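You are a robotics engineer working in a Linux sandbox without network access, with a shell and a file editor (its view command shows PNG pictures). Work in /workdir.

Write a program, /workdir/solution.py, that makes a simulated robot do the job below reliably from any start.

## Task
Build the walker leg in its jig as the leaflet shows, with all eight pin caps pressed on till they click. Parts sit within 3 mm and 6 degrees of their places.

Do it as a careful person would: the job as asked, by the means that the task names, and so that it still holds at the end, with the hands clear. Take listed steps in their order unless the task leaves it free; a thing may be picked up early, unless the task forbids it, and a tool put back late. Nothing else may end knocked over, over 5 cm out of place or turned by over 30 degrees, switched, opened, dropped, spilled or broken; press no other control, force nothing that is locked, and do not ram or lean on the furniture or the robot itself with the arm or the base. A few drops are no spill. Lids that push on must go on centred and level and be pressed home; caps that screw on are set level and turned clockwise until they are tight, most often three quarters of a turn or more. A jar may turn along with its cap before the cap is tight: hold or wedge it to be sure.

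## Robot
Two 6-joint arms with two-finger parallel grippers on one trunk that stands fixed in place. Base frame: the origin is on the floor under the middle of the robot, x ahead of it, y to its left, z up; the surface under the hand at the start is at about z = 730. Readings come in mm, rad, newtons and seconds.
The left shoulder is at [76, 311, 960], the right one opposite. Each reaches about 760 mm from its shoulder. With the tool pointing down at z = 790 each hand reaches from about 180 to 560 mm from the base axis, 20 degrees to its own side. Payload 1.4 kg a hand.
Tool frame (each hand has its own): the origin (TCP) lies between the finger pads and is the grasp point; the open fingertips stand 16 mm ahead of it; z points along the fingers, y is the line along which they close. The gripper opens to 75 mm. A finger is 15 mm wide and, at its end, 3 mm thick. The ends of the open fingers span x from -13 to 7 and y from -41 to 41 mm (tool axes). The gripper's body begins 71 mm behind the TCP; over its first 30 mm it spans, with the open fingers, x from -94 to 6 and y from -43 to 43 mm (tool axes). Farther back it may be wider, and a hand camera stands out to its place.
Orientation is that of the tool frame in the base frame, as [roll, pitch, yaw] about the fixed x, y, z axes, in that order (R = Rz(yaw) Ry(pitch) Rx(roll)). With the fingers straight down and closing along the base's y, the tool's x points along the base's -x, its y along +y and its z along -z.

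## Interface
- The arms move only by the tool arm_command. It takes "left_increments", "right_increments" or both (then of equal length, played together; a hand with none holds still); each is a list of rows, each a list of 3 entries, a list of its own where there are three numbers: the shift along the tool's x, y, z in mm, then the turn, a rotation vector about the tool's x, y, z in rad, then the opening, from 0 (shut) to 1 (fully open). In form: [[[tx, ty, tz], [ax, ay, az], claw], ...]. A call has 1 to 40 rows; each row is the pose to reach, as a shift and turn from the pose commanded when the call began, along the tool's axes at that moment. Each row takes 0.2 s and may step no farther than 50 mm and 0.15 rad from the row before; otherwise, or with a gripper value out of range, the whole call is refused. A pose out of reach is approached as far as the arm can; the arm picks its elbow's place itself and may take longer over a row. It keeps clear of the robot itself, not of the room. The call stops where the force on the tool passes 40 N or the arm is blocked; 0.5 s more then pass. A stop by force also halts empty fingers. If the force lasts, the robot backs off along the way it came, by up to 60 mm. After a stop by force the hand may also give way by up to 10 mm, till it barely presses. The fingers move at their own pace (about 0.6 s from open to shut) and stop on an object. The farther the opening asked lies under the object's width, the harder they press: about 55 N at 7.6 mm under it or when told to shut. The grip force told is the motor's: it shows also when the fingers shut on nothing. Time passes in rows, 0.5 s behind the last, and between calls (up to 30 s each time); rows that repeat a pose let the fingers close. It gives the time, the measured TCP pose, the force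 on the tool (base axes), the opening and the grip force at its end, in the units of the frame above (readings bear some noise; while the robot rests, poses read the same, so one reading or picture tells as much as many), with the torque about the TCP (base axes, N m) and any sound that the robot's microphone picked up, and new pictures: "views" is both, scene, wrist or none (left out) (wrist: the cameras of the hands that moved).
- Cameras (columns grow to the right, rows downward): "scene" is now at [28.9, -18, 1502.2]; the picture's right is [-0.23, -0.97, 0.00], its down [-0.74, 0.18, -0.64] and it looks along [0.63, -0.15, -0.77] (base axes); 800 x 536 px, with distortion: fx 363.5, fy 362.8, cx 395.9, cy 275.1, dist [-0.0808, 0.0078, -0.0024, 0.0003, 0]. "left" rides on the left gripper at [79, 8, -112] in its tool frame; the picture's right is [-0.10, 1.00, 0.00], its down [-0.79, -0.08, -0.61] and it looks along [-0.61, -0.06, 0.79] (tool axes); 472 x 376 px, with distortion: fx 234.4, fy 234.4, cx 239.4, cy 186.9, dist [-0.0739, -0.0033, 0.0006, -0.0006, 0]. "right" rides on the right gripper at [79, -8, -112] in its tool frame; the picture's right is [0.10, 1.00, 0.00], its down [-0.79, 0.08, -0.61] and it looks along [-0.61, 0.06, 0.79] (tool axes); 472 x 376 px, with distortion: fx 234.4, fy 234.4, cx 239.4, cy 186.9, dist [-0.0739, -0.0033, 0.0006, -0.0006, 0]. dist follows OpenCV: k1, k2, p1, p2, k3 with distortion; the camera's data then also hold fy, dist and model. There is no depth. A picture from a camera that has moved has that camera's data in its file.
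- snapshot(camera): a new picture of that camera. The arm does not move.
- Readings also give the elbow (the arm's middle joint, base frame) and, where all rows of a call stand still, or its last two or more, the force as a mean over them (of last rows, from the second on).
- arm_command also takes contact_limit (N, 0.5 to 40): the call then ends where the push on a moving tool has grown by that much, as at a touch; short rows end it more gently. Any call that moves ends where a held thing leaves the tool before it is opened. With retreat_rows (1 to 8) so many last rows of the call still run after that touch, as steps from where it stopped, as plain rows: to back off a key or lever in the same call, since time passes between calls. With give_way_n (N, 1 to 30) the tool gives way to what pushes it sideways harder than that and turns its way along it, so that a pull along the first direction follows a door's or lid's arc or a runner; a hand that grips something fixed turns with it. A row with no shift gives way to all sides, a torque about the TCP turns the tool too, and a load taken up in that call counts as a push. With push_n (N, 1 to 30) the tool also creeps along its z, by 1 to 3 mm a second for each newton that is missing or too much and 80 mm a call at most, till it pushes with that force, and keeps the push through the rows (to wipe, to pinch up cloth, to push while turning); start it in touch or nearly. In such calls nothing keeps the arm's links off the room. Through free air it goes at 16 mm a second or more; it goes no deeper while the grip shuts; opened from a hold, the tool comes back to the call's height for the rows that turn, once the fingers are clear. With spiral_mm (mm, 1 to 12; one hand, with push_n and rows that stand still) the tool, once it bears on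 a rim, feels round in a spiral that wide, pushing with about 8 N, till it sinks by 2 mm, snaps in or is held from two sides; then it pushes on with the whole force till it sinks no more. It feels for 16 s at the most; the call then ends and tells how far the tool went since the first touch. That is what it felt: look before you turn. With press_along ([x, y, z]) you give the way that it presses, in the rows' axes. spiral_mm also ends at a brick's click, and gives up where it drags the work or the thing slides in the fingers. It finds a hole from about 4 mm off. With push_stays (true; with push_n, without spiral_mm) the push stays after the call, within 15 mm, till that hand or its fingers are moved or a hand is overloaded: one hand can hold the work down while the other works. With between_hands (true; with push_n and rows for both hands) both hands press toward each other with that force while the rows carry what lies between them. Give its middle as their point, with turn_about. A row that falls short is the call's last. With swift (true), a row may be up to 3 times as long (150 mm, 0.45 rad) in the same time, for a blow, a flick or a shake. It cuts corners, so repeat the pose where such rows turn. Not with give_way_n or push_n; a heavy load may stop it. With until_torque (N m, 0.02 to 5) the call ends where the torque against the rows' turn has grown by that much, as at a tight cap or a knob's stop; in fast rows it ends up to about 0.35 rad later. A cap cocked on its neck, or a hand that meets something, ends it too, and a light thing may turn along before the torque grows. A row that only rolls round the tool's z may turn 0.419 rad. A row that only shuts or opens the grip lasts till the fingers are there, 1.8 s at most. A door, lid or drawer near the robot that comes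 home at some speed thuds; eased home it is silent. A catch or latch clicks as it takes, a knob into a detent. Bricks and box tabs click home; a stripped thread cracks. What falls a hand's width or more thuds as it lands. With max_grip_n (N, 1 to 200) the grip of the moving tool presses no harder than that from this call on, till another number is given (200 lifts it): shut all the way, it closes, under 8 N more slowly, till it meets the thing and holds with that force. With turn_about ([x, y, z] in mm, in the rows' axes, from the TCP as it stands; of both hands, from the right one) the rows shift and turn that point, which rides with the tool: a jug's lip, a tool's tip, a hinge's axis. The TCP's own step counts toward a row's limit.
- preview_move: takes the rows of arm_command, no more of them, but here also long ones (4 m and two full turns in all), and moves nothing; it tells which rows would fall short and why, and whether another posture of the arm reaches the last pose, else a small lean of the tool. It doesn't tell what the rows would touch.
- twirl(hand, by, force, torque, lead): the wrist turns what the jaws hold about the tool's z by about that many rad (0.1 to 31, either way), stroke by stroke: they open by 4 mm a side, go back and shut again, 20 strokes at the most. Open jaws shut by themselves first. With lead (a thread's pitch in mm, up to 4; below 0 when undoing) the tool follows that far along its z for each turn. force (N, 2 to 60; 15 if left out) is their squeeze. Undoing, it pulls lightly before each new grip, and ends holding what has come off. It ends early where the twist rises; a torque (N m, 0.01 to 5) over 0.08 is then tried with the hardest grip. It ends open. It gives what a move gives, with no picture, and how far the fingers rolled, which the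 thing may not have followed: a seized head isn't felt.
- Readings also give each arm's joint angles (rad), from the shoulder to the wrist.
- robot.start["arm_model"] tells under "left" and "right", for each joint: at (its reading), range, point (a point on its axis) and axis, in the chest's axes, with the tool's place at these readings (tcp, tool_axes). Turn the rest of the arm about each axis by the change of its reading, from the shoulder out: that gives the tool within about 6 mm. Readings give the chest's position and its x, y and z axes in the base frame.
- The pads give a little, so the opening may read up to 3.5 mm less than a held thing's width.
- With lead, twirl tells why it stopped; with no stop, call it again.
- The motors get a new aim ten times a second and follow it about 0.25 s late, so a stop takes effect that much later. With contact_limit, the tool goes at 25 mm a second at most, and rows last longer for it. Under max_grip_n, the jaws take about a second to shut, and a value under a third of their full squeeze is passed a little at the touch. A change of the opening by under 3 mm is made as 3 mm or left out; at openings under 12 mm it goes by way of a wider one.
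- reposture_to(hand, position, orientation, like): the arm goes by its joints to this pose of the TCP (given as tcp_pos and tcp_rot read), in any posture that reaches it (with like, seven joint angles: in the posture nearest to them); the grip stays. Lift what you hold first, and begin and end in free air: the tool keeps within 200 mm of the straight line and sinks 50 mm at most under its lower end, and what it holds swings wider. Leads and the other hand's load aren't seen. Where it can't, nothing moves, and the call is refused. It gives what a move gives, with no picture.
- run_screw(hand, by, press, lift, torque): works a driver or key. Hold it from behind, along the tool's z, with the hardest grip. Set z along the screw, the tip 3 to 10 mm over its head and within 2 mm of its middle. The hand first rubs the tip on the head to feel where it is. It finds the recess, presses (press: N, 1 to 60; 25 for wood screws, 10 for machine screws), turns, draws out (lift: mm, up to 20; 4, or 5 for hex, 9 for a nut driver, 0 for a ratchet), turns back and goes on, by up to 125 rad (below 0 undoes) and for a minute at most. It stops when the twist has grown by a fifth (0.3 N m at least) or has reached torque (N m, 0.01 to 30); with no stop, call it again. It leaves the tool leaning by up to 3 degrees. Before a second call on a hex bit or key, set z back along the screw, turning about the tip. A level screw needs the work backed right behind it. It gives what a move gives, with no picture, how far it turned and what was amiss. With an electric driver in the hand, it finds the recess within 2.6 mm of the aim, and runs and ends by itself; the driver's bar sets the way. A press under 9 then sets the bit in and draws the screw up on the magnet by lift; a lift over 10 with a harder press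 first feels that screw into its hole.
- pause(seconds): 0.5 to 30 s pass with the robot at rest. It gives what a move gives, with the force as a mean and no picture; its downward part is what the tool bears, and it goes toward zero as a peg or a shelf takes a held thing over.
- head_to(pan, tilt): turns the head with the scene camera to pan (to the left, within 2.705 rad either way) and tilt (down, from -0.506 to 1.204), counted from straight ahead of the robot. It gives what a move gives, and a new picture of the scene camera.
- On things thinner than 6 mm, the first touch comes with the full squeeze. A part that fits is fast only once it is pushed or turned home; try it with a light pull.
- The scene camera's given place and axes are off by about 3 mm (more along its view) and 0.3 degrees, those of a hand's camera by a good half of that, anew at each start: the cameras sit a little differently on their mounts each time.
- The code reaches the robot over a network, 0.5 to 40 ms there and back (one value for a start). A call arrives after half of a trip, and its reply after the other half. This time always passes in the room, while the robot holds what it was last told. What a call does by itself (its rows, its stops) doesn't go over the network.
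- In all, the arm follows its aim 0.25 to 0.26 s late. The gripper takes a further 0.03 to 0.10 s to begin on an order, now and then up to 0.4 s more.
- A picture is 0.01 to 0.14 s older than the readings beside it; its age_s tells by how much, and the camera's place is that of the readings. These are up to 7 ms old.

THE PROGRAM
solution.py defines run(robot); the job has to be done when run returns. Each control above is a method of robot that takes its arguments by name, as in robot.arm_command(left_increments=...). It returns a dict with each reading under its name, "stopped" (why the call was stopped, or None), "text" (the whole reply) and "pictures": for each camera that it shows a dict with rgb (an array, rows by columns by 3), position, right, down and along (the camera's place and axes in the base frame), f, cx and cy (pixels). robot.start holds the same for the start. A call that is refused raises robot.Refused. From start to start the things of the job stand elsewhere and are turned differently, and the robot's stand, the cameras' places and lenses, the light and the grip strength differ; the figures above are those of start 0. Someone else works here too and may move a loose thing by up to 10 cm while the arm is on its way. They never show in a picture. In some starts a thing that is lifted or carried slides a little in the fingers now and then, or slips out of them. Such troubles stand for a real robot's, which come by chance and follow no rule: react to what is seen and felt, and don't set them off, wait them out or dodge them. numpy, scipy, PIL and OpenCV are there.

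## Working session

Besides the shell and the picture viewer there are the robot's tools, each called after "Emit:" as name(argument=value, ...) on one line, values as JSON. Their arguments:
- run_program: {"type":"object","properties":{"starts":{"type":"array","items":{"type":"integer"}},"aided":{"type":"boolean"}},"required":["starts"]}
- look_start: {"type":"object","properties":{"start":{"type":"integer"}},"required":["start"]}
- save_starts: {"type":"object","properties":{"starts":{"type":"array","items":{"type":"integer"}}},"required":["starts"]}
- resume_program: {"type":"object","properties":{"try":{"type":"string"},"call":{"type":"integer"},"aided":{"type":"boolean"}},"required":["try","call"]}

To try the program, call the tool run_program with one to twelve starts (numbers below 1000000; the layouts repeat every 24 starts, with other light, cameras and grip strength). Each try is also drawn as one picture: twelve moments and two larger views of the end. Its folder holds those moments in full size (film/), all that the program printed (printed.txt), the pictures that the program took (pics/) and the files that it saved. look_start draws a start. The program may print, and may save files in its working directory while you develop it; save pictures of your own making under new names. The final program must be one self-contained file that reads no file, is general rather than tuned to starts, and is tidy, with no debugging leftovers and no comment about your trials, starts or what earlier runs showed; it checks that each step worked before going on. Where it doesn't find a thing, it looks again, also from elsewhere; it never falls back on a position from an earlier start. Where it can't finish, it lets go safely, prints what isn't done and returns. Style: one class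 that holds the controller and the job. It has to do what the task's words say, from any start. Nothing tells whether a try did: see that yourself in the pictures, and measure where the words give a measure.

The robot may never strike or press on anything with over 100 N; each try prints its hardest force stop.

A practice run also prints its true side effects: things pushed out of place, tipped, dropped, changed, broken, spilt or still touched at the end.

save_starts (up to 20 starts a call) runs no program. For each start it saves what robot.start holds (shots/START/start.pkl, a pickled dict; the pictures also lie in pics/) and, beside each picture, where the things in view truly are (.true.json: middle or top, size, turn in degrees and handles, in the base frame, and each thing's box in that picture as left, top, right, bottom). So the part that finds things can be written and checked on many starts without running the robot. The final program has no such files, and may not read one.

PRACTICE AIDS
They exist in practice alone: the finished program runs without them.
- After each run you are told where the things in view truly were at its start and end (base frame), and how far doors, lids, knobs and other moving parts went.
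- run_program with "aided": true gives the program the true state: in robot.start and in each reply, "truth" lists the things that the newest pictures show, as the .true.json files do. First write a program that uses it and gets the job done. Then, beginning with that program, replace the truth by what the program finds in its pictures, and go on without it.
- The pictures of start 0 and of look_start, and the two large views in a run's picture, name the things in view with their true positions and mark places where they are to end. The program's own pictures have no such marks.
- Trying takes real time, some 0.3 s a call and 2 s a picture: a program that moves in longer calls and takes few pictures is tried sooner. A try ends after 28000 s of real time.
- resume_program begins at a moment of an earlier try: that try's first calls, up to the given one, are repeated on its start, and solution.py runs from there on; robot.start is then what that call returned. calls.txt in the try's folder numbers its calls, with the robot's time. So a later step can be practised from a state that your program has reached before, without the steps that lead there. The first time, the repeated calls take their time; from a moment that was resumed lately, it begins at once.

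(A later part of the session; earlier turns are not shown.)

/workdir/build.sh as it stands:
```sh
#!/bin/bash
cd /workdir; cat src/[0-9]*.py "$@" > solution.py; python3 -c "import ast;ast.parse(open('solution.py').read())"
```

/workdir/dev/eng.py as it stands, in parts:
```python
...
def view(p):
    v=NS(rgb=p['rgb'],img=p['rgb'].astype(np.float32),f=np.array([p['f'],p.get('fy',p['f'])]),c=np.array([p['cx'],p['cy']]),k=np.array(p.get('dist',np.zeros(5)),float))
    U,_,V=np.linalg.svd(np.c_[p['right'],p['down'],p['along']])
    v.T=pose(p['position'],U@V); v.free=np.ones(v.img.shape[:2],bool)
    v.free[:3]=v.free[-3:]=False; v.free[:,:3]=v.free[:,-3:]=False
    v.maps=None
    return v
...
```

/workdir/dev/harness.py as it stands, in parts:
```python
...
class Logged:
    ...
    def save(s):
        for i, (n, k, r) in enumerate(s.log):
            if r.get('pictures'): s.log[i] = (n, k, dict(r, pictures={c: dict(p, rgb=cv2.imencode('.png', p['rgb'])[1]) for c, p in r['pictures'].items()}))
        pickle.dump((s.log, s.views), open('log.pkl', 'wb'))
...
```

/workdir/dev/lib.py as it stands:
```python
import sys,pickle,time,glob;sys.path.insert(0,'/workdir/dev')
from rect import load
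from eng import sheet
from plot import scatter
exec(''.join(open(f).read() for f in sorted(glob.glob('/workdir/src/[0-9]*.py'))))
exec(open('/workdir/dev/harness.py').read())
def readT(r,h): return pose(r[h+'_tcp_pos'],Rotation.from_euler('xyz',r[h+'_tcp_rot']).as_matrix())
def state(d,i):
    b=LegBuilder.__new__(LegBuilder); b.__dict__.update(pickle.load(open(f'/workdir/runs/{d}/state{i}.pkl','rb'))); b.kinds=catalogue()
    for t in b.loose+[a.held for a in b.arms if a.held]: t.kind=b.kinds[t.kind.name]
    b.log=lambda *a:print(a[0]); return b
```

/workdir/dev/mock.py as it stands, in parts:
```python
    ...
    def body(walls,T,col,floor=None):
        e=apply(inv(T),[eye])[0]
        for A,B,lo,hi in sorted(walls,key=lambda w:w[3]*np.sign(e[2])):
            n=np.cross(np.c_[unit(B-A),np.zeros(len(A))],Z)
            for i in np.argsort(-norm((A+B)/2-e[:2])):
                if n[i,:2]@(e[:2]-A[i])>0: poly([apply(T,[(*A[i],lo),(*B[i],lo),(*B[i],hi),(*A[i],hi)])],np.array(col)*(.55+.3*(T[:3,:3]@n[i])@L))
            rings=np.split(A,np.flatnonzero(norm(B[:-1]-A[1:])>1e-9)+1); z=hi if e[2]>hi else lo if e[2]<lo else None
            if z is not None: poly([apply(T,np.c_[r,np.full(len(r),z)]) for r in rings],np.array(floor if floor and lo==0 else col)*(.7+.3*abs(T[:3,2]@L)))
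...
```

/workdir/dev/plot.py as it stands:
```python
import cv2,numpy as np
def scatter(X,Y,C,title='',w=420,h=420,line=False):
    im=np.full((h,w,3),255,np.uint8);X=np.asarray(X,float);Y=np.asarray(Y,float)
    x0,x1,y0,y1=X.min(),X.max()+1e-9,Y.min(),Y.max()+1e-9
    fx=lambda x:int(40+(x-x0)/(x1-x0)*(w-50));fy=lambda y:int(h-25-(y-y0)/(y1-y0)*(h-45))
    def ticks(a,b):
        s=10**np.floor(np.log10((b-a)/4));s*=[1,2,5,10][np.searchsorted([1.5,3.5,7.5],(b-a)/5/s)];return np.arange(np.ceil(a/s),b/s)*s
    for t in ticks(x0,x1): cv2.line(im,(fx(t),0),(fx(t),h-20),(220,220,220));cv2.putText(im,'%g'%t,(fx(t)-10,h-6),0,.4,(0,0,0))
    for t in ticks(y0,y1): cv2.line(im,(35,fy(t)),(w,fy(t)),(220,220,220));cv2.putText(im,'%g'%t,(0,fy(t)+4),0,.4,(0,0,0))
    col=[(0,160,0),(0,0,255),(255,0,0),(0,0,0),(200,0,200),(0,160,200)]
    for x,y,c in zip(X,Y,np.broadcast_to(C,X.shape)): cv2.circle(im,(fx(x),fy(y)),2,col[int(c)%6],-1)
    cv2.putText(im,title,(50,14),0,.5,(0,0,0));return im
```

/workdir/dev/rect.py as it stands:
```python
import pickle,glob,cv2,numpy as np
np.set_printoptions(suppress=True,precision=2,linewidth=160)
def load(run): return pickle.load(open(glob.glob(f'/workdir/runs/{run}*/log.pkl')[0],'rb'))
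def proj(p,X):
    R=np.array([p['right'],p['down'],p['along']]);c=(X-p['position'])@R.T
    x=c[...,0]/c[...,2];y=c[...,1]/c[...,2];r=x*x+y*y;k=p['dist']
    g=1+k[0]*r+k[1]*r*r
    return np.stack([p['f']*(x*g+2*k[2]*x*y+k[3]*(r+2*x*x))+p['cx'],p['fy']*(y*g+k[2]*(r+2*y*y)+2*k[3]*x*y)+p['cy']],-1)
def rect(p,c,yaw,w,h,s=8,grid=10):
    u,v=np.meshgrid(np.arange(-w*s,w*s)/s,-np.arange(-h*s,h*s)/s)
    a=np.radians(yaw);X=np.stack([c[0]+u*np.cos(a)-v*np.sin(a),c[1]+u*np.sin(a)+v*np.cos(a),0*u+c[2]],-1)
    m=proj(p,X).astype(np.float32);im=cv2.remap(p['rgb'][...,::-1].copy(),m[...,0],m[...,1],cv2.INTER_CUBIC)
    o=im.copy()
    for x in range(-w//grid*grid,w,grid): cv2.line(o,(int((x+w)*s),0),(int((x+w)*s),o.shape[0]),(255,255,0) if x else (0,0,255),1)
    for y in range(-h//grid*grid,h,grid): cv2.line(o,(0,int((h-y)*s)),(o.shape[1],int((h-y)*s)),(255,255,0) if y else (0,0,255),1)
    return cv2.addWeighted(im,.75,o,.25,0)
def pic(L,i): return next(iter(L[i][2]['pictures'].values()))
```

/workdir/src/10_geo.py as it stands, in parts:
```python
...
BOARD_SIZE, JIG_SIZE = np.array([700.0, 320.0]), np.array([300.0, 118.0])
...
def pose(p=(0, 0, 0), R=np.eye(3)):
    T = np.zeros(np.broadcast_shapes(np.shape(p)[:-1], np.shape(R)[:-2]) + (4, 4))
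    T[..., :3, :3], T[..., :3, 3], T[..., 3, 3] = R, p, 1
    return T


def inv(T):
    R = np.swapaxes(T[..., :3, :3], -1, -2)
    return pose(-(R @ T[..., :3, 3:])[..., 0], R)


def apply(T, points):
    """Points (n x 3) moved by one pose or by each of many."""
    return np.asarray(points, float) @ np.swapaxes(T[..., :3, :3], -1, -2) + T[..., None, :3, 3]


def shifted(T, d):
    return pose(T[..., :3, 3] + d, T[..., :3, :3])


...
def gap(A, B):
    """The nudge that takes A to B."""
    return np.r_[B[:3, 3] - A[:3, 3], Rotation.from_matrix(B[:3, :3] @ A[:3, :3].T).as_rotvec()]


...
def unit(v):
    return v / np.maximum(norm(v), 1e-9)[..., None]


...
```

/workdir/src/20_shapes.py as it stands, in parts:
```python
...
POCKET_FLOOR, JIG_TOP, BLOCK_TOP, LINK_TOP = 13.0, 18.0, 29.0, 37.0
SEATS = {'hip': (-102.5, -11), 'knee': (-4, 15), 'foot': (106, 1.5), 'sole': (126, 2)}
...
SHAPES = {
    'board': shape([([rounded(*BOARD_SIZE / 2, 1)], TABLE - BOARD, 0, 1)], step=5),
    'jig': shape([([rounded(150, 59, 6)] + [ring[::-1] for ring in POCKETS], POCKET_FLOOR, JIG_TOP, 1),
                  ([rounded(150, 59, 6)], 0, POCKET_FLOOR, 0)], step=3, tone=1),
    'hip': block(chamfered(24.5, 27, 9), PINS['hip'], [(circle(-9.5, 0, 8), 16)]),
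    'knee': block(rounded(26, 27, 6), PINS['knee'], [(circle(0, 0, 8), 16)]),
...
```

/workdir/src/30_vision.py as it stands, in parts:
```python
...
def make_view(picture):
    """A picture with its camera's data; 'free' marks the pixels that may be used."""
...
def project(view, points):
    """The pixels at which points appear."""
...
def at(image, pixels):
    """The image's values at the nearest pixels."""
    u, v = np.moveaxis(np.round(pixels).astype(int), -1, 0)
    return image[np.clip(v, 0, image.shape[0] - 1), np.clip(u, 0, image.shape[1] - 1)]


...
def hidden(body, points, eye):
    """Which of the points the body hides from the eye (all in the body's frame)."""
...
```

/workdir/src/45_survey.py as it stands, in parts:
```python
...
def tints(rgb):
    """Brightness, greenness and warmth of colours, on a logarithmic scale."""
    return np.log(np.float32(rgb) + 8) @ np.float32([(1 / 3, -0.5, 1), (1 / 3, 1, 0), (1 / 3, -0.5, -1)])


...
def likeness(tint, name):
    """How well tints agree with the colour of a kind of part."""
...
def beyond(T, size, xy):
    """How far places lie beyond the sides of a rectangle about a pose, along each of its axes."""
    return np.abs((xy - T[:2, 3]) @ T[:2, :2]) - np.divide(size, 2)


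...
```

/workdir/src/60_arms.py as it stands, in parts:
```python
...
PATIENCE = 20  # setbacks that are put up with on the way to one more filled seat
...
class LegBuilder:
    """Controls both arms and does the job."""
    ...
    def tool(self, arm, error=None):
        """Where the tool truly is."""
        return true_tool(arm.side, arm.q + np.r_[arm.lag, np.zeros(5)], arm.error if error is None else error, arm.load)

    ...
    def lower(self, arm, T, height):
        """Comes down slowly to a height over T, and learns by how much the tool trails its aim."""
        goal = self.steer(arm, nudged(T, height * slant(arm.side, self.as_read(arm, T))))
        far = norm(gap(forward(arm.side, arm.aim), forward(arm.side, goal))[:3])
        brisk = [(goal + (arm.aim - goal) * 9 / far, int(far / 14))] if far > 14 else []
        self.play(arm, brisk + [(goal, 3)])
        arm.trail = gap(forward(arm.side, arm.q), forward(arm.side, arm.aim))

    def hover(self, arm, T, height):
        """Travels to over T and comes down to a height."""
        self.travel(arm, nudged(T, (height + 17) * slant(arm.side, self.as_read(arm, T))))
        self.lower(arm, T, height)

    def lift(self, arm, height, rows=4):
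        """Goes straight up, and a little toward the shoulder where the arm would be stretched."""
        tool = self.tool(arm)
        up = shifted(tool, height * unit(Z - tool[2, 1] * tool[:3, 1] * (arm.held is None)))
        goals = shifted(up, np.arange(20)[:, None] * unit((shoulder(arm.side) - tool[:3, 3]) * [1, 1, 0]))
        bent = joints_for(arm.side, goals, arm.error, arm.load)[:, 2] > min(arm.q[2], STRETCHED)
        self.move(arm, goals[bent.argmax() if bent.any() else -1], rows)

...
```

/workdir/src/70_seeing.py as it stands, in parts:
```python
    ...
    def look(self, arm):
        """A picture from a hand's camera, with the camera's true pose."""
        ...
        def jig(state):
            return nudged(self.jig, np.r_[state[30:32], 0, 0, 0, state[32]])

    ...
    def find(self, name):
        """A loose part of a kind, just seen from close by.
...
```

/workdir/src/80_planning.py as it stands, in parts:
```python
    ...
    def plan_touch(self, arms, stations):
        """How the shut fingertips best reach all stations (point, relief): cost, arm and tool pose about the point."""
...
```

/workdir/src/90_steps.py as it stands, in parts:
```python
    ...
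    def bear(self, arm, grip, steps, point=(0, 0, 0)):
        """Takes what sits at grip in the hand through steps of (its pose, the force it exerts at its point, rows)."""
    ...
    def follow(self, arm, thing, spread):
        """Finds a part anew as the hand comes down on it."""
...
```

```bash
cd /workdir && for r in 020_start38 025_start62 018_start21 025_start45; do echo == $r; grep "shin" runs/$r/dbg.txt | grep "PICK\|SETBACK\|SHOVE\|DONE" | cut -c1-120; done; python3 dev/replay.py 030_start974 306 310 332 365; python3 dev/replay.py 030_start981 304 364
```

```text
== 020_start38
192 PICK shin [276. 224.] left cost 1.3 lean 1 w 14 seat 
214 DONE shin 
217 SETBACK there is no way to take the shin 
219 SETBACK there is no way to take the shin 
221 SETBACK there is no way to take the shin 
223 SETBACK there is no way to take the shin 
225 SETBACK there is no way to take the shin 
227 SETBACK there is no way to take the shin 
229 SETBACK there is no way to take the shin 
233 SETBACK there is no way to take the shin 
237 SETBACK there is no way to take the shin 
241 SETBACK there is no way to take the shin 
245 SETBACK there is no way to take the shin 
249 SETBACK there is no way to take the shin 
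== 025_start62
196 PICK shin [272. 220.] left cost 1.2 lean 0 w 14 seat 
218 DONE shin 
221 SETBACK there is no way to take the shin 
234 SETBACK there is no way to take the shin 
239 PICK shin [620. -93.] right cost 22.1 lean 32 w 16 LAY* 
260 PICK shin [ 339. -300.] right cost 1.1 lean 0 w 14 seat 
282 DONE shin 
== 018_start21
== 025_start45
195 SETBACK there is no way to take the shin 
209 SETBACK there is no way to take the shin 
215 PICK shin [309. 266.] left cost 17.1 lean 0 w 8 LAY 
236 PICK shin [ 407. -255.] right cost 1.1 lean 0 w 14 seat 
257 DONE shin 
259 PICK shin [661. -74.] right cost 25.4 lean 46 w 10 LAY* 
280 PICK shin [401. 236.] left cost 21.2 lean 7 w 8 LAY 
299 PICK shin [558. 278.] left cost 1.5 lean 7 w 14 seat 
321 DONE shin 
Setback: the sole did not go in.
Setback: the thigh did not go in.
Setback: the thigh did not go in.
Setback: the thigh did not go in.
Setback: the fingers met something beside the shin.
Setback: there is no way to take the shin.
Setback: the fingers met something beside the shin.
Setback: there is no way to take the shin.
Setback: there is no way to take the shin.
Setback: there is no way to take the shin.
Setback: there is no way to take the shin.
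Setback: there is no way to take the shin.
Setback: there is no way to take the shin.
Setback: there is no way to take the shin.
Setback: there is no way to take the shin.
Setback: there is no way to take the shin.
Setback: there is no way to take the shin.
Setback: there is no way to take the shin.
Setback: there is no way to take the shin.
Setback: there is no way to take the shin.
Setback: there is no way to take the shin.
Setback: there is no way to take the shin.
Setback: there is no way to take the shin.
Setback: there is no way to take the shin.
Setback: there is no way to take the shin.
Setback: there is no way to take the shin.
Setback: there is no way to take the shin.
Setback: there is no way to take the shin.
Setback: there is no way to take the shin.
Setback: there is no way to take the shin.
Setback: there is no way to take the shin.
Setback: there is no way to take the shin.
Setback: there is no way to take the shin.
Setback: there is no way to take the shin.
Setback: there is no way to take the shin.
Setback: there is no way to take the shin.
Setback: there is no way to take the shin.
Setback: there is no way to take the shin.
Setback: there is no way to take the shin.
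Setback: the shin is not where it was.
Setback: there is no way to take the shin.
Setback: there is no way to take the shin.grep: runs/018_start21/dbg.txt: No such file or directory
```

```bash
cd /workdir && grep -l "resume\|state\|b64\|base64" dev/*.py; cat dev/fault.py; ls runs | grep -i -v "^[0-9]*_start[0-9]*$" | head; sed -n 325,336p runs/030_start974/calls.txt | cut -c1-200
```

```text
dev/lib.py
dev/replay.py
dev/why.py
dev/x9.py

LIMIT_CALLS = 1300
class Faulty(LegBuilder):
    def deliver(self, arm):
        if not hasattr(self, 'faults'):
            self.rng = np.random.default_rng(int(abs(self.robot.start['left_tcp_pos'][0]) * 10) + int(self.robot.start['pictures']['left']['f'] * 10))
            self.faults = {int(self.rng.integers(0, 4)), int(self.rng.integers(4, 8)), int(self.rng.integers(8, 16))}
        n = len(self.built) - 1
        if n in self.faults:
            self.faults.remove(n)
            tool = self.tool(arm); goal = (self.jig @ self.seats[n].T)[:3, 3]; u = self.rng.uniform(0, 1)
            self.travel(arm, shifted(tool, u * (goal - tool[:3, 3]) * [1, 1, 0] + 25 * Z))
            self.log('FAULT %s at %s u %.2f' % (arm.held.kind.name, self.carried(arm)[:3, 3].round(), u))
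            self.set_opening(arm, arm.width + 14, 5)
            raise Setback('the held thing left the tool')
        super().deliver(arm)
LegBuilder = Faulty
def _pick(self, thing, pick=Faulty.pick):
    done = self.__dict__.setdefault('shoved', set())
    if thing.name in ('thigh', 'cap') and thing.name not in done:
        done.add(thing.name); self.shove(thing); raise Setback('test shove')
    pick(self, thing)
Faulty.pick = _pick
326 607.0 s arm_command
327 607.1 s snapshot
328 608.7 s arm_command
329 612.3 s arm_command
330 613.7 s arm_command
331 615.0 s arm_command
332 617.9 s arm_command
333 617.9 s snapshot
334 622.4 s arm_command
335 622.4 s snapshot
336 626.8 s arm_command
```

```bash
cd /workdir && cat > /tmp/a.py <<'E'
exec(open('/workdir/dev/lib.py').read())
for run,i in (('030_start974',306),('030_start974',310),('030_start974',332),('030_start974',365),('030_start981',304),('030_start981',364)):
    b=state(run,i)
    print(run,i,'board',b.board[:3,3].round(1),np.degrees(np.arctan2(b.board[1,0],b.board[0,0])).round(1),'rough',b.rough_board[:3,3].round(1),'jig',b.jig[:3,3].round(1))
    for t in b.loose:
        if t.name=='shin': print('  ',t.T[:3,3].round(1),np.degrees(np.arctan2(t.T[1,0],t.T[0,0])).round(1),'gap',beyond(b.board,BOARD_SIZE,apply(t.T,t.kind.body.hull)[:,:2]).max(1).min().round(1))
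E
python3 /tmp/a.py; python3 dev/vw.py 030_start974 311 316 333 sc=2 cols=3 crop=100,40,400,300
```

```text
030_start974 306 board [431.3 -38.  742. ] 89.9 rough [431. -38. 742.] jig [350.  -20.3 742. ]
   [605.8 -45.1 728.9] 96.4 gap 2.5
030_start974 310 board [430.7 -38.  742. ] 90.0 rough [431. -38. 742.] jig [350.  -20.3 742. ]
   [605.3 -44.8 728.6] 96.5 gap 2.5
030_start974 332 board [429.3 -38.  742. ] 89.2 rough [431. -38. 742.] jig [350.  -20.3 742. ]
   [606.7 -93.1 728.1] 96.4 gap 5.5
030_start974 365 board [429.7 -38.  742. ] 90.6 rough [431. -38. 742.] jig [350.  -20.4 742. ]
   [599.7 -77.3 728. ] 90.2 gap 2.3
030_start981 304 board [486.1  15.3 742. ] 90.0 rough [485.  13. 742.] jig [447.   10.7 742. ]
   [640.7 -81.  749.7] 106.5 gap -22.0
030_start981 364 board [484.3  13.  742. ] 90.5 rough [485.  13. 742.] jig [447.2  10.6 742. ]
   [653.5 -78.8 729.6] 89.6 gap 0.7
```

```bash
cd /workdir && cat > dev/res.py <<'E'


def run(robot):
    robot = Logged(robot); b = LegBuilder.__new__(LegBuilder); t0 = time.process_time()
    fresh = LegBuilder(Record(start=pickle.load(open('/workdir/shots/0/start.pkl', 'rb'))))
    b.__dict__.update(fresh.__dict__)
    b.__dict__.update(pickle.load(open('/workdir/runs/%s/state%d.pkl' % FROM, 'rb'))); b.robot = robot; b.kinds = fresh.kinds
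    for t in b.loose + [a.held for a in b.arms if a.held]: t.kind = b.kinds[t.kind.name]
    b.patience = PATIENCE
    try:
        trial(b)
    except Exception:
        with open('dbg.txt', 'a') as f: traceback.print_exc(file=f)
        print('EXCEPTION')
    b.log('END filled %d cpu %.0f' % (len(b.built) - 1, time.process_time() - t0))
    robot.save()
E
cat > /tmp/t1.py <<'E'
FROM = ('030_start974', 365)
def drag(b, thing, along, shift, force):
    point = apply(thing.T, [(along, 0, 8)])[0]
    relief = b.relief(thing)
    plan = b.plan_touch([b.busy], [(point + 2 * Z, relief), (point + shift + 2 * Z, relief)])
    arm, tip, planned = plan.arm, inv(plan.hand), thing.T
    b.log('DRAG %s cost %.1f hand z %s y %s' % (point.round(), plan.cost, plan.hand[:3, 2], plan.hand[:3, 1]))
    arm.claw = 1.0
    b.hover(arm, shifted(plan.hand, point), 40)
    for spread, height, claw in ((5, 25, 1.0), (2, 6, 0.0)):
        b.follow(arm, thing, spread)
        arm.claw, error = claw, gap(planned, thing.T)[:3]
        b.lower(arm, shifted(plan.hand, point + error), height)
    T = pose(point + error); E = shifted(T, shift)
    b.bear(arm, tip, [(T, -1 * Z, 4), (T, -force * Z, 3)])
    b.log('  down', gap(T, b.tool(arm) @ tip), b.look(arm), None, 'down')
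    b.bear(arm, tip, [(E, -force * Z + 0.5 * force * unit(shift), 8), (E, -force * Z + 0.5 * force * unit(shift), 2)])
    b.log('  there', gap(E, b.tool(arm) @ tip), b.look(arm), None, 'there')
    b.lift(arm, 50)
def trial(b):
    for along, shift, force in ((0, 20 * X, 3), (30, 20 * X, 3)):
        thing = b.find('shin'); b.log('AT %s %.1f' % (thing.T[:3, 3], np.degrees(np.arctan2(thing.T[1, 0], thing.T[0, 0]))))
        drag(b, thing, along, shift, force)
    thing = b.find('shin'); b.log('AT %s %.1f' % (thing.T[:3, 3], np.degrees(np.arctan2(thing.T[1, 0], thing.T[0, 0]))))
E
./build.sh dev/harness.py dev/res.py /tmp/t1.py
```

```text
(no output)
```

Emit:
resume_program(try="030_start974", call=365)

```text
start 974: the program ran to its end; ended at 724 s after 28 calls; force stops 0; side effects: none; picture: runs/031_start974/film.png
truly, at the start (base frame, mm): leg jig middle [349.0, -21.0, 751.0], turned 89.0 degrees; hip block middle [395.0, 277.0, 758.0], turned 123.0 degrees; knee block middle [474.0, -45.0, 758.0], turned -155.0 degrees; foot block middle [479.0, 60.0, 758.0], turned -9.0 degrees; foot sole middle [549.0, -337.0, 750.0], turned -13.0 degrees; thigh link middle [445.0, 205.0, 746.0], turned 0.0 degrees; thigh link middle [548.0, 325.0, 741.0], turned 154.0 degrees; shin link middle [273.0, 220.0, 746.0], turned -112.0 degrees; shin link middle [604.0, -46.0, 734.0], turned 96.0 degrees; pin cap middle [492.0, -333.0, 748.0], turned -3.0 degrees; pin cap middle [441.0, -237.0, 748.0], turned 46.0 degrees; pin cap middle [600.0, -176.0, 736.0], turned -168.0 degrees; pin cap middle [532.0, -255.0, 748.0], turned -178.0 degrees; pin cap middle [603.0, -241.0, 736.0], turned -172.0 degrees; pin cap middle [417.0, -205.0, 748.0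], turned 110.0 degrees; pin cap middle [425.0, -282.0, 748.0], turned 35.0 degrees
truly, at the end (base frame, mm): leg jig middle [349.0, -21.0, 751.0], turned 89.0 degrees; hip block middle [358.0, -124.0, 771.0], turned 89.0 degrees; knee block middle [334.0, -25.0, 771.0], turned 88.0 degrees; foot block middle [350.0, 85.0, 771.0], turned 89.0 degrees; foot sole middle [350.0, 105.0, 763.0], turned 89.0 degrees; thigh link middle [329.0, -75.0, 775.0], turned -71.0 degrees; thigh link middle [363.0, -75.0, 775.0], turned -71.0 degrees; shin link middle [365.0, 32.0, 775.0], turned 72.0 degrees; shin link middle [638.0, -79.0, 734.0], turned 85.0 degrees; pin cap middle [492.0, -333.0, 748.0], turned -3.0 degrees; pin cap middle [441.0, -237.0, 748.0], turned 46.0 degrees; pin cap middle [600.0, -176.0, 736.0], turned -168.0 degrees; pin cap middle [532.0, -255.0, 748.0], turned -178.0 degrees; pin cap middle [603.0, -241.0, 736.0], turned -172.0 degrees; pin cap middle [417.0, -205.0, 748.0], turned 110.0 degrees; pin cap middle [425.0, -282.0, 748.0], turned 35.0 degrees
```

```bash
cd /workdir && cut -c1-150 runs/031_start974/dbg.txt; python3 dev/vw.py 031_start974 $(grep -E " (down|there)" runs/031_start974/dbg.txt | cut -d' ' -f1) sc=2 cols=2 crop=90,40,390,240
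```

```text
2 stock shin [600. -77.] jig 0.64 n80 chi1: shin[600. -78.]0.71/2 shin[600. -78.]0.68/0 
2 AT [599.49 -77.44 728.02] 90.3 
2 DRAG [600. -78. 736.] cost 4.9 hand z [ 0.48  0.17 -0.86] y [-0.88  0.1  -0.47] 
5   refind 0.72 [0.2 -0.7 0.2|0.11 0.20 0.27]
7   refind 0.68 [-0.6 0.1 -0.3|-0.03 -0.02 0.13]
10   down [0.3 0.9 0.8|0.21 0.09 -0.11]
12   there [3.2 1.5 1.4|0.52 -0.58 -0.03]
15 stock shin [600. -78.] jig 0.60 n94 chi1: shin[622. -79.]0.67/0 shin[622. -79.]0.67/0 
15 AT [621.83 -78.6  729.02] 89.8 
15 DRAG [622. -49. 737.] cost 4.9 hand z [ 0.42  0.29 -0.86] y [-0.87 -0.14 -0.47] 
18   refind 0.73 [-0.2 0.9 -1.2|-0.06 -0.17 0.19]
20   refind 0.71 [0.2 0.0 -0.4|-0.07 -0.24 -0.05]
23   down [-0.1 0.8 0.6|0.29 0.22 -0.06]
25   there [3.1 1.4 1.6|0.45 -0.83 0.06]
28 stock shin [622. -79.] jig 0.58 n95 chi0: shin[640. -77.]0.63/0 shin[640. -77.]0.63/0 
28 AT [639.75 -77.41 729.91] 85.3 
28 END filled 7 cpu 11 
```

View /tmp/m.png

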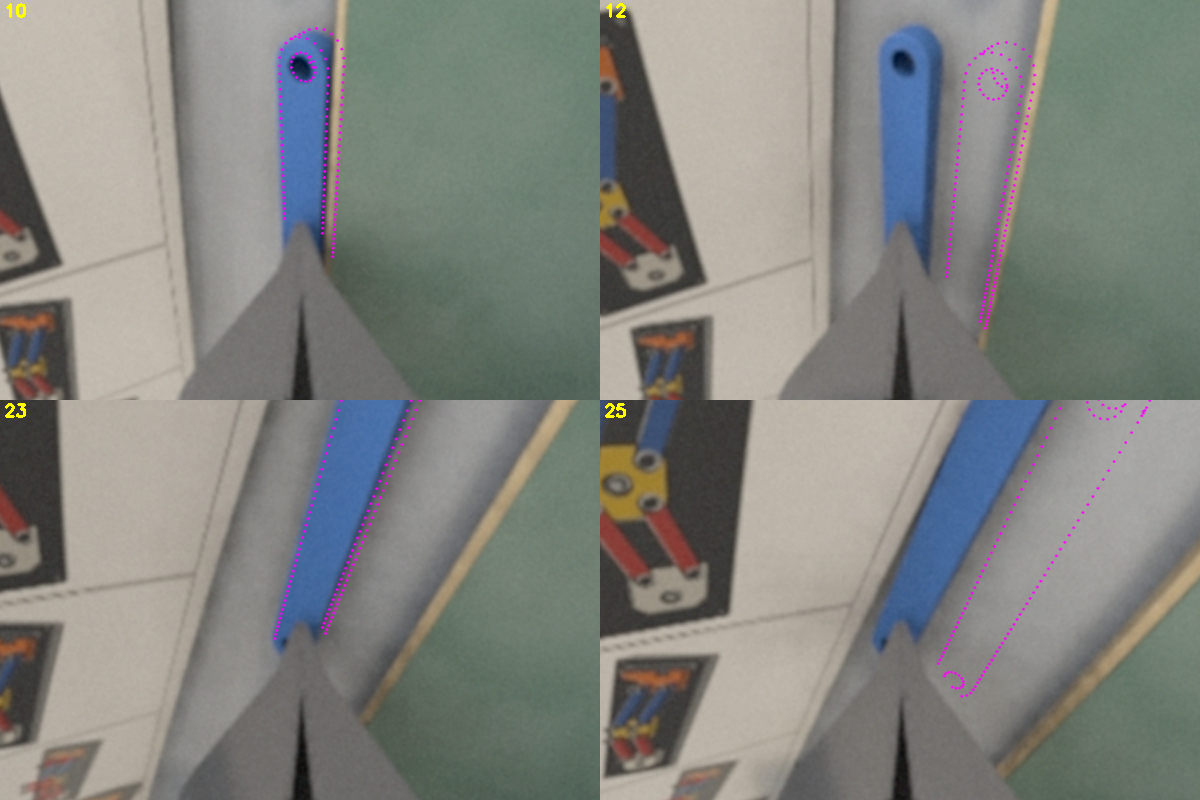

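```bash
cd /workdir && ls -t /tmp/cov_* | head -4; (python3 dev/cover.py run 0 n & python3 dev/cover.py run 1 n; wait) ; python3 dev/cover.py show n 27
```

```text
/tmp/cov_c1.pkl
/tmp/cov_c0.pkl
/tmp/cov_b1.pkl
/tmp/cov_b0.pkl
Still running in the background as job /tmp/bash_jobs.1000/9714b34e8d02 (pid 10278).
```

```bash
cd /workdir && cat src/30_vision.py | sed -n 1,203p; grep -n "def likeness" -B22 -A14 src/45_survey.py
```

```text
# ---------------------------------------------------------------- fitting shapes to pictures

SIGHT = unit(np.array([-0.36, 0, 0.93]))  # a line of sight that passes the fingers, in the tool's axes


def heightened(rgb):
    """The picture with more contrast between grey and green, for dark parts differ from the board in little else."""
    green = cv2.GaussianBlur(np.float32(rgb) @ np.float32([-0.5, 1, -0.5]), (0, 0), 0.6)
    return rgb + np.clip(green, -6, 26)[..., None] * np.float32([-0.6, 1.2, -0.6])


def make_view(picture):
    """A picture with its camera's data; 'free' marks the pixels that may be used."""
    U, _, V = np.linalg.svd(np.c_[picture['right'], picture['down'], picture['along']])
    rgb = np.ascontiguousarray(picture['rgb'], np.uint8)
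    free = np.zeros(rgb.shape[:2], bool)
    free[3:-3, 3:-3] = True
    return Record(rgb=rgb, image=heightened(rgb), free=free, T=pose(picture['position'], U @ V), maps=None,
                  f=np.array([picture['f'], picture.get('fy', picture['f'])]),
                  c=np.array([picture['cx'], picture['cy']]),
                  dist=np.array(picture.get('dist', np.zeros(5)), float))


def project(view, points):
    """The pixels at which points appear."""
    p = (points - view.T[:3, 3]) @ view.T[:3, :3]
    x, y = np.moveaxis(np.clip(p[..., :2] / np.maximum(p[..., 2:], 1e-3), -5, 5), -1, 0)
    r = np.minimum(x * x + y * y, 2.2)
    k1, k2, p1, p2, k3 = view.dist
    g = 1 + r * (k1 + r * (k2 + r * k3))
    return np.stack([x * g + 2 * p1 * x * y + p2 * (r + 2 * x * x),
                     y * g + p1 * (r + 2 * y * y) + 2 * p2 * x * y], -1) * view.f + view.c


def rays(view, pixels):
    """The directions in which pixels look."""
    K = np.array([[view.f[0], 0, view.c[0]], [0, view.f[1], view.c[1]], [0, 0, 1]])
    a = cv2.undistortPoints(np.asarray(pixels, float).reshape(-1, 1, 2), K, view.dist)[:, 0]
    return unit(np.c_[a, np.ones(len(a))]) @ view.T[:3, :3].T


def at(image, pixels):
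    """The image's values at the nearest pixels."""
    u, v = np.moveaxis(np.round(pixels).astype(int), -1, 0)
    return image[np.clip(v, 0, image.shape[0] - 1), np.clip(u, 0, image.shape[1] - 1)]


def fill(image, polygon, value=1):
    cv2.fillPoly(image, [np.round(np.clip(polygon, -4000, 4000) * 16).astype(np.int32)], value, shift=4)


def convex(points):
    return cv2.convexHull(np.asarray(points, np.float32))[:, 0]


def disc(radius):
    return cv2.getStructuringElement(cv2.MORPH_ELLIPSE, (2 * radius + 1, 2 * radius + 1))


def mask_hand(view, tool, width, margin):
    """Takes the fingers and the gripper's body out of a hand camera's free pixels."""
    mask = np.zeros(view.free.shape, np.uint8)
    for side in (0, 1):
        for (x0, z0), (x1, z1) in zip(FINGER[2:], FINGER[3:]):
            piece = fingers(width, np.array([(7, z0), (x0, z0), (x1, z1), (7, z1)])).reshape(2, -1, 3)[side]
            fill(mask, convex(project(view, apply(tool, piece))))
    fill(mask, convex(project(view, apply(tool, grid([-94, 7], [-66, 0, 66], [-66, -150])))))
    view.free &= cv2.dilate(mask, disc(margin)) == 0


def hidden(body, points, eye):
    """Which of the points the body hides from the eye (all in the body's frame)."""
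    far = norm(eye - points)
    D = (eye - points) / far[:, None]
    rise = np.where(np.abs(D[:, 2]) < 1e-6, 1e-6, D[:, 2])
    out = np.zeros(len(points), bool)
    for A, B, bottom, top in body.walls:
        t0, t1 = (bottom + 0.05 - points[:, 2]) / rise, (top - 0.05 - points[:, 2]) / rise
        enter, leave = np.maximum(np.minimum(t0, t1), 0.6), np.minimum(np.maximum(t0, t1), far)
        c = (A.min(0) + A.max(0)) / 2
        miss = np.abs(D[:, 0] * (c[1] - points[:, 1]) - D[:, 1] * (c[0] - points[:, 0]))
        k = np.flatnonzero((leave > enter) & (miss <= norm(A - c).max() * norm(D[:, :2])) & ~out)
        if not len(k):
            continue
        p, d = points[k, :2], D[k, :2]
        n = np.c_[-d[:, 1], d[:, 0]]
        a, b = (n @ ends.T - (n * p).sum(1)[:, None] for ends in (A, B))
        i, j = np.nonzero((a > 0) != (b > 0))
        crossing = A[j] + (B[j] - A[j]) * (a[i, j] / (a[i, j] - b[i, j]))[:, None]
        t = ((crossing - p[i]) * d[i]).sum(1) / (d[i] ** 2).sum(1)
        before = np.bincount(i, t < enter[k][i], len(k))
        within = np.bincount(i, (t >= enter[k][i]) & (t <= leave[k][i]), len(k))
        out[k] = (before % 2 == 1) | (within > 0)
    return out


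def seen_edges(view, bodies, others=()):
    """The edge samples of the bodies, each a (shape, pose), that the camera sees past them and the others."""
    rows = []
    for body, T in bodies:
        to_eye = apply(inv(T), [view.T[:3, 3]]) - body.points
        left, right = (body.left * to_eye).sum(1) > 0, (body.right * to_eye).sum(1) > 0
        k = (left != right) | (left & right & body.sharp)
        rows.append(np.c_[apply(T, body.points[k]), body.tangents[k] @ T[:3, :3].T, body.weights[k],
                          np.where(left[k], body.tones[k, 0], body.tones[k, 1])])
    edges = np.vstack(rows)
    edges = edges[((edges[:, :3] - view.T[:3, 3]) @ view.T[:3, 2] > 20) & at(view.free, project(view, edges[:, :3]))]
    for body, T in [*bodies, *others]:
        edges = edges[~hidden(body, apply(inv(T), edges[:, :3]), apply(inv(T), [view.T[:3, 3]])[0])]
    return edges


def trace(view, edges, motion):
    """Moved edge samples: their places, pixels, normals in the picture and weights."""
    points = apply(motion, edges[:, :3])
    pixels = project(view, points)
    t = project(view, points + 0.1 * edges[:, 3:6] @ motion[:3, :3].T) - pixels
    return points, pixels, unit(np.c_[-t[:, 1], t[:, 0]]), edges[:, 6] * np.minimum(1, 15 * norm(t))


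def find_edges(view, pixels, normals, reach, tones):
    """Offset along the normal and strength of the likeliest edge near each pixel."""
    s = np.arange(-np.ceil(reach) - 2, np.ceil(reach) + 2.1, 0.5)
    line = (pixels[:, None] + s[:, None] * normals[:, None]).astype(np.float32)
    aside = np.c_[normals[:, 1], -normals[:, 0]].astype(np.float32)[:, None]
    profile = sum(cv2.remap(view.image, line + a * aside, None, cv2.INTER_CUBIC, borderMode=cv2.BORDER_REPLICATE)
                  for a in (-1, 0, 1)) / 3
    slope = (profile[:, 3:] + profile[:, 2:-1] / 2 - profile[:, 1:-2] / 2 - profile[:, :-3]) / 1.75
    g, s = norm(slope), (s[3:] + s[:-3]) / 2
    peak = (g[:, 1:-1] >= g[:, :-2]) & (g[:, 1:-1] > g[:, 2:]) & (slope[:, 1:-1].sum(2) * tones[:, None] >= 0)
    score = peak * np.sqrt(np.maximum(g[:, 1:-1] - 3, 0)) * np.exp(-0.5 * (s[1:-1] / (0.7 * reach)) ** 2)
    i, j = np.arange(len(g)), score.argmax(1) + 1
    offset = s[j] + 0.25 * (g[i, j - 1] - g[i, j + 1]) / np.minimum(g[i, j - 1] - 2 * g[i, j] + g[i, j + 1], -1e-6)
    before, after = profile[i, j - 1].mean(1), profile[i, j + 4].mean(1)
    offset -= 0.35 * (before - after) / (before + after + 1)  # bright areas bleed into dark ones
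    found = score[i, j - 1] > 0
    return offset * found, g[i, j] * found


def belief(shift, turn, axes=np.eye(3)):
    """Information on a nudge, from its spreads along and about the given axes."""
    A = np.kron(np.eye(2), axes)
    return A @ np.diag(np.r_[np.broadcast_to(shift, 3), np.broadcast_to(turn, 3)] ** -2.0) @ A.T


FINE, COARSE = (3, 2, 2, 1.5, 1.5), (8, 6, 5, 4, 3, 2, 2, 1.5, 1.5)


def fit(view, bodies, T, prior, reaches=FINE, others=(), start=None):
    """Fits a rigid group of (shape, pose in the group) to the picture's edges, held to T by the prior.

    Gives the pose, the share of its edges that were found there, their number and the information won.
    """
    expected, T = T, T if start is None else start
    for i, reach in enumerate(reaches):
        if i % 3 == 0:
            edges, back = seen_edges(view, [(body, T @ inner) for body, inner in bodies], others), inv(T)
        if len(edges) < 8:
            return Record(T=T, score=0.0, all_round=0.0, count=0.0, info=prior)
        points, pixels, normals, weights = trace(view, edges, T @ back)
        offset, strength = find_edges(view, pixels, normals, reach, edges[:, 7])
        G = np.stack([((project(view, points + 0.1 * axis) - pixels) * normals).sum(1) * 10 for axis in (X, Y, Z)], 1)
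        J = np.c_[G, np.cross(points - T[:3, 3], G)]
        trust, step, pull = weights * strength ** 2 / (strength ** 2 + 150), np.zeros(6), prior @ gap(T, expected)
        for _ in range(3):
            w = trust / (1 + ((offset - J @ step) / (0.25 * reach)) ** 2)
            info = J.T @ (J * w[:, None]) + prior
            step = np.linalg.solve(info, J.T @ (w * offset) + pull)
        T = nudged(T, step)
    hits = trust * np.exp(-0.5 * ((offset - J @ step) / 0.6) ** 2)
    outward = normals * np.sign((normals * (pixels - pixels.mean(0))).sum(1))[:, None]
    side = np.round(np.arctan2(outward[:, 1], outward[:, 0]) * 3 / np.pi).astype(int) % 6
    evenly = 1 / (np.bincount(side, weights)[side] + 4)
    return Record(T=T, score=hits.sum() / weights.sum(), all_round=hits @ evenly / (weights @ evenly),
                  count=weights.sum(), info=info)


def best_fit(fits):
    return max(fits, key=lambda found: found.score)


def slide(view, bodies, T, reach):
    """The pose, swung about the camera, whose edges best meet the picture's within so many pixels; and how well."""
    if view.maps is None:
        smooth = cv2.GaussianBlur(view.image, (0, 0), 0.8)
        gx, gy = cv2.Sobel(smooth, -1, 1, 0) / 8, cv2.Sobel(smooth, -1, 0, 1) / 8
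        g = [norm(gx * np.cos(a) + gy * np.sin(a)) for a in np.arange(8) * np.pi / 8]
        g = [np.maximum(g[i] - g[i - 4], 0) ** 2 for i in range(8)]
        maps = [cv2.GaussianBlur(np.float32(e / (e + 60) * view.free), (0, 0), 1.0) for e in g]
        view.maps = np.pad(maps, ((0, 0), (60, 60), (60, 60)))
    edges = seen_edges(view, [(body, T @ inner) for body, inner in bodies])
    if len(edges) < 8:
        return T, 0.0
    _, pixels, normals, weights = trace(view, edges, np.eye(4))
    bins = np.round(np.arctan2(normals[:, 1], normals[:, 0]) * 8 / np.pi).astype(int) % 8
    votes = sum(w * view.maps[b, v - reach:v + reach + 1, u - reach:u + reach + 1]
                for b, (u, v), w in zip(bins, pixels.round().astype(int) + 60, weights))
    middle = np.average(pixels, 0, weights)
    a, b = rays(view, [middle, middle + np.unravel_index(votes.argmax(), votes.shape)[::-1] - reach])
    eye = view.T[:3, 3]
    return pose(eye, rot(np.cross(a, b))) @ pose(-eye) @ T, votes.max() / weights.sum()
1-
2-
3-# ---------------------------------------------------------------- finding things on the table
4-
5-CELL = 2.0
6-CELLS = grid(np.arange(130, 860, CELL), np.arange(-750, 750, CELL)).reshape(-1, 750, 2)
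7-HUES = {'knee': (0.36, 0.17), 'foot': (0.08, 0.14), 'thigh': (-0.38, 0.17), 'shin': (np.pi, 0.4)}
8-CREDIBLE = {'hip': 0.52, 'knee': 0.52, 'foot': 0.5, 'sole': 0.36, 'thigh': 0.38, 'shin': 0.38, 'cap': 0.38}
9-CONVINCING = 0.2  # by so much in all the merits of a part's sightings have to pass what is credible
10-URGENT = 2.0  # the score of a lead to a part that has strayed, and is to be fetched before more is built round it
11-FOOTPRINTS = {'hip': (42, 42), 'knee': (42, 42), 'foot': (54, 30), 'sole': (70, 10), 'thigh': (76, 9), 'shin': (90, 9)}
12-
13-
14-def tints(rgb):
15-    """Brightness, greenness and warmth of colours, on a logarithmic scale."""
16-    return np.log(np.float32(rgb) + 8) @ np.float32([(1 / 3, -0.5, 1), (1 / 3, 1, 0), (1 / 3, -0.5, -1)])
17-
18-
19-def ramp(value, low, high):
20-    return np.clip((value - low) / (high - low), 0, 1)
21-
22-
23:def likeness(tint, name):
24-    """How well tints agree with the colour of a kind of part."""
25-    vivid = norm(tint[..., 1:])
26-    if name not in HUES:
27-        return ramp(vivid, 0.45, 0.25)
28-    hue, spread = HUES[name]
29-    off = np.angle((tint[..., 2] + 1j * tint[..., 1]) * np.exp(-1j * hue))
30-    return ramp(vivid, 0.3, 0.7) * np.exp(-0.5 * (off / spread) ** 2)
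31-
32-
33-def greenness(tint):
34-    return ramp(tint[..., 1], 0.07, 0.14) * (np.abs(tint[..., 2]) < 0.4)
35-
36-
37-def window(board, xy, reach):
```

```bash
cd /workdir && grep -n "def silhouette" -A14 src/*.py | cut -d- -f3- ; cat > dev/t_sole2.py <<'E'
exec(open('/workdir/dev/lib.py').read())
WALL=np.vstack([np.c_[along(np.array([(0.4,36),(0.4,-7),(-9,-3),(-9,-23),(0.4,-19),(0.4,-36)]),2),np.full(len(along(np.array([(0.4,36),(0.4,-7),(-9,-3),(-9,-23),(0.4,-19),(0.4,-36)]),2)),z)] for z in (5,7,9,11)])
out=[]
for d in sorted(glob.glob('/workdir/runs/02[58]_*')+glob.glob('/workdir/runs/030_*')):
    L,V=pickle.load(open(d+'/log.pkl','rb')); txt=open(d+'/dbg.txt').read().split('\n')
    idx=lambda s:[int(l.split()[0]) for l in txt if s in l]
    if not idx('DONE sole'): continue
    foot,sole=idx('DONE foot')[0],idx('DONE sole')[0]; psole=idx('PICK sole')[0]
    for n,v in V.items():
        if v['what']!='judge' or n<foot: continue
        if psole<=n<sole: continue
        p=next(iter(L[n][2]['pictures'].values())); view=make_view(dict(p,rgb=cv2.imdecode(p['rgb'],1))); view.T=v['T']; view.free=np.unpackbits(v['free'])[:view.free.size].reshape(view.free.shape)>0
        jig=v['bodies'][0][1]; T=jig@pose((*SEATS['sole'],POCKET_FLOOR))
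        others=[(SHAPES[k],U) for k,U in v['bodies'] if k!='sole']+[(SHAPES['foot'],jig@pose((*SEATS['foot'],POCKET_FLOOR)))]
        P=apply(T,WALL); P=P[at(view.free,project(view,P))]
        for body,U in others: P=P[~hidden(body,apply(inv(U),P),apply(inv(U),[view.T[:3,3]])[0])]
        s=likeness(tints(at(view.rgb,project(view,P))),'foot').mean() if len(P) else np.nan
        out.append((d[-11:],n,n>=sole,len(P),s))
pickle.dump(out,open('/tmp/sole2.pkl','wb'))
for lab in (False,True):
    a=sorted((o for o in out if o[2]==lab and o[3]>0),key=lambda o:o[4]); print(lab,len(a),'none',sum(o[2]==lab and o[3]==0 for o in out))
    print(' '.join('%s/%d n%d %.2f;'%(o[0][-5:],o[1],o[3],o[4]) for o in (a[:30] if not lab else a[-25:])))
E
sleep 200; cat /tmp/bash_jobs.1000/9714b34e8d02/rc
```

```text
src/45_survey.py:101:def silhouette(view, bodies, grow=0):
    """The pixels that the bodies, each a (shape, pose), cover."""
    mask = np.zeros(view.free.shape, np.uint8)
    for body, T in bodies:
        for corners in body.corners:
            lower, upper = np.split(project(view, apply(T, corners)), 2)
            for polygon in (lower, upper, *np.stack([lower, upper, np.roll(upper, 1, 0), np.roll(lower, 1, 0)], 1)):
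                fill(mask, polygon)
    return (cv2.dilate if grow > 0 else cv2.erode)(mask, disc(abs(grow))) > 0


def oddness(tint, shown):
    """How much each cell differs both from its row and from its column, as the long edges of board and table do not."""
    differences = []
    for axis in (0, 1):
0
```

```bash
cd /workdir && cat /tmp/bash_jobs.1000/9714b34e8d02/stdout | cut -c1-5000; python3 dev/t_sole2.py
```

```text
/tmp/cov_c1.pkl
/tmp/cov_c0.pkl
/tmp/cov_b1.pkl
/tmp/cov_b0.pkl
660 none 7 >35 8 >25 30 lays 100 time 2.3 max 57.8
layouts with none: 7 of 100
40 cap(252,9,736) t90 y-47 e15:32; 434 cap(261,234,736) t90 y-104 e8:27; 281 cap(392,326,736) t90 y39 e7:28; 18 cap(394,367,736) t90 y48 e5:29; 221 cap(667,-63,736) t90 y143 e23:30; 463 cap(700,-9,730) t0 y-4 e10:inf; 652 cap(704,-28,730) t0 y-45 e8:inf; 136 cap(704,-49,730) t0 y108 e14:38; 656 cap(730,-101,730) t0 y52 e34:30; 502 shin(639,74,742) t0 y74 e-56:30; 636 shin(645,-27,740) t22 y-65 e4:27; 278 shin(658,-31,730) t0 y84 e20:inf; 606 shin(669,-107,736) t12 y123 e26:31; 25 shin(674,-150,742) t0 y120 e-21:inf; 299 shin(695,-35,740) t12 y4 e5:30; 54 thigh(541,67,737) t30 y81 e7:inf; 538 thigh(546,-142,730) t0 y87 e9:inf; 77 thigh(654,-133,736) t24 y103 e12:inf; 70 thigh(659,-39,737) t90 y-85 e17:31; 298 thigh(687,103,742) t0 y-80 e-2:35; 337 thigh(713,-169,738) t12 y-36 e17:29
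False 27 none 0
art41/114 n32 0.12; art60/89 n31 0.17; art57/161 n67 0.24; art68/122 n4 0.24; art70/114 n27 0.27; art15/102 n233 0.28; art56/91 n28 0.34; art16/97 n28 0.46; art58/149 n75 0.46; art51/162 n50 0.47; art61/128 n142 0.49; rt974/109 n109 0.49; rt981/90 n18 0.53; art55/89 n14 0.56; art62/109 n109 0.64; art45/90 n18 0.65; art49/93 n14 0.68; art59/107 n10 0.70; art18/98 n12 0.72; art48/137 n209 0.79; art67/143 n210 0.80; art54/125 n234 0.82; rt979/168 n212 0.82; art50/129 n226 0.83; art23/150 n206 0.95; art52/105 n182 0.97; art53/105 n184 0.97;
True 160 none 83
art41/558 n23 0.36; art50/163 n60 0.37; art45/321 n143 0.37; art15/295 n28 0.38; art16/221 n143 0.38; art51/213 n135 0.39; art70/252 n14 0.41; art55/293 n134 0.44; art61/204 n208 0.45; art18/249 n56 0.46; art62/218 n208 0.46; art49/218 n62 0.48; rt981/149 n1 0.48; art62/282 n14 0.49; art62/284 n28 0.50; rt974/303 n208 0.51; art41/353 n28 0.54; art62/144 n114 0.54; art41/225 n208 0.60; art48/269 n49 0.61; art58/183 n170 0.65; art18/285 n110 0.67; art67/327 n128 0.74; art68/500 n50 0.85; art51/310 n6 1.00;
```

```bash
cd /workdir && cat > dev/t_sole3.py <<'E'
exec(open('/workdir/dev/t_sole2.py').read().split('out=[]')[0])
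tiles=[]
for a in sys.argv[1:]:
    s,n=a.split('/'); n=int(n); d=[d for d in sorted(glob.glob('/workdir/runs/02[58]_*')+glob.glob('/workdir/runs/030_*')) if d.endswith('start'+s)][-1]
    L,V=pickle.load(open(d+'/log.pkl','rb')); v=V[n]
    p=next(iter(L[n][2]['pictures'].values())); view=make_view(dict(p,rgb=cv2.imdecode(p['rgb'],1))); view.T=v['T']; view.free=np.unpackbits(v['free'])[:view.free.size].reshape(view.free.shape)>0
    jig=v['bodies'][0][1]; T=jig@pose((*SEATS['sole'],POCKET_FLOOR))
    others=[(SHAPES[k],U) for k,U in v['bodies'] if k!='sole']+[(SHAPES['foot'],jig@pose((*SEATS['foot'],POCKET_FLOOR)))]
    P=apply(T,WALL); P=P[at(view.free,project(view,P))]
    for body,U in others: P=P[~hidden(body,apply(inv(U),P),apply(inv(U),[view.T[:3,3]])[0])]
    c=project(view,T[:3,3]); sc=3
    M=np.float32([[sc,0,150-sc*c[0]],[0,sc,150-sc*c[1]]]); im=cv2.warpAffine((255*(view.rgb[...,::-1]/255.)**.7).astype(np.uint8),M,(300,300),flags=cv2.INTER_CUBIC)
    for x,y in (project(view,P)-c)*sc+150: im[np.clip(int(y),0,299),np.clip(int(x),0,299)]=(255,255,0)
    cv2.putText(im,a,(3,14),0,.5,(0,255,255)); tiles.append(im)
while len(tiles)%4: tiles.append(0*im)
cv2.imwrite('/tmp/m.png',np.vstack([np.hstack(tiles[i:i+4]) for i in range(0,len(tiles),4)]))
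E
python3 dev/t_sole3.py 41/114 57/161 15/102 58/149 67/327 18/285 58/183 41/225 62/144 974/303 61/204 50/163
```

```text
(no output)
```

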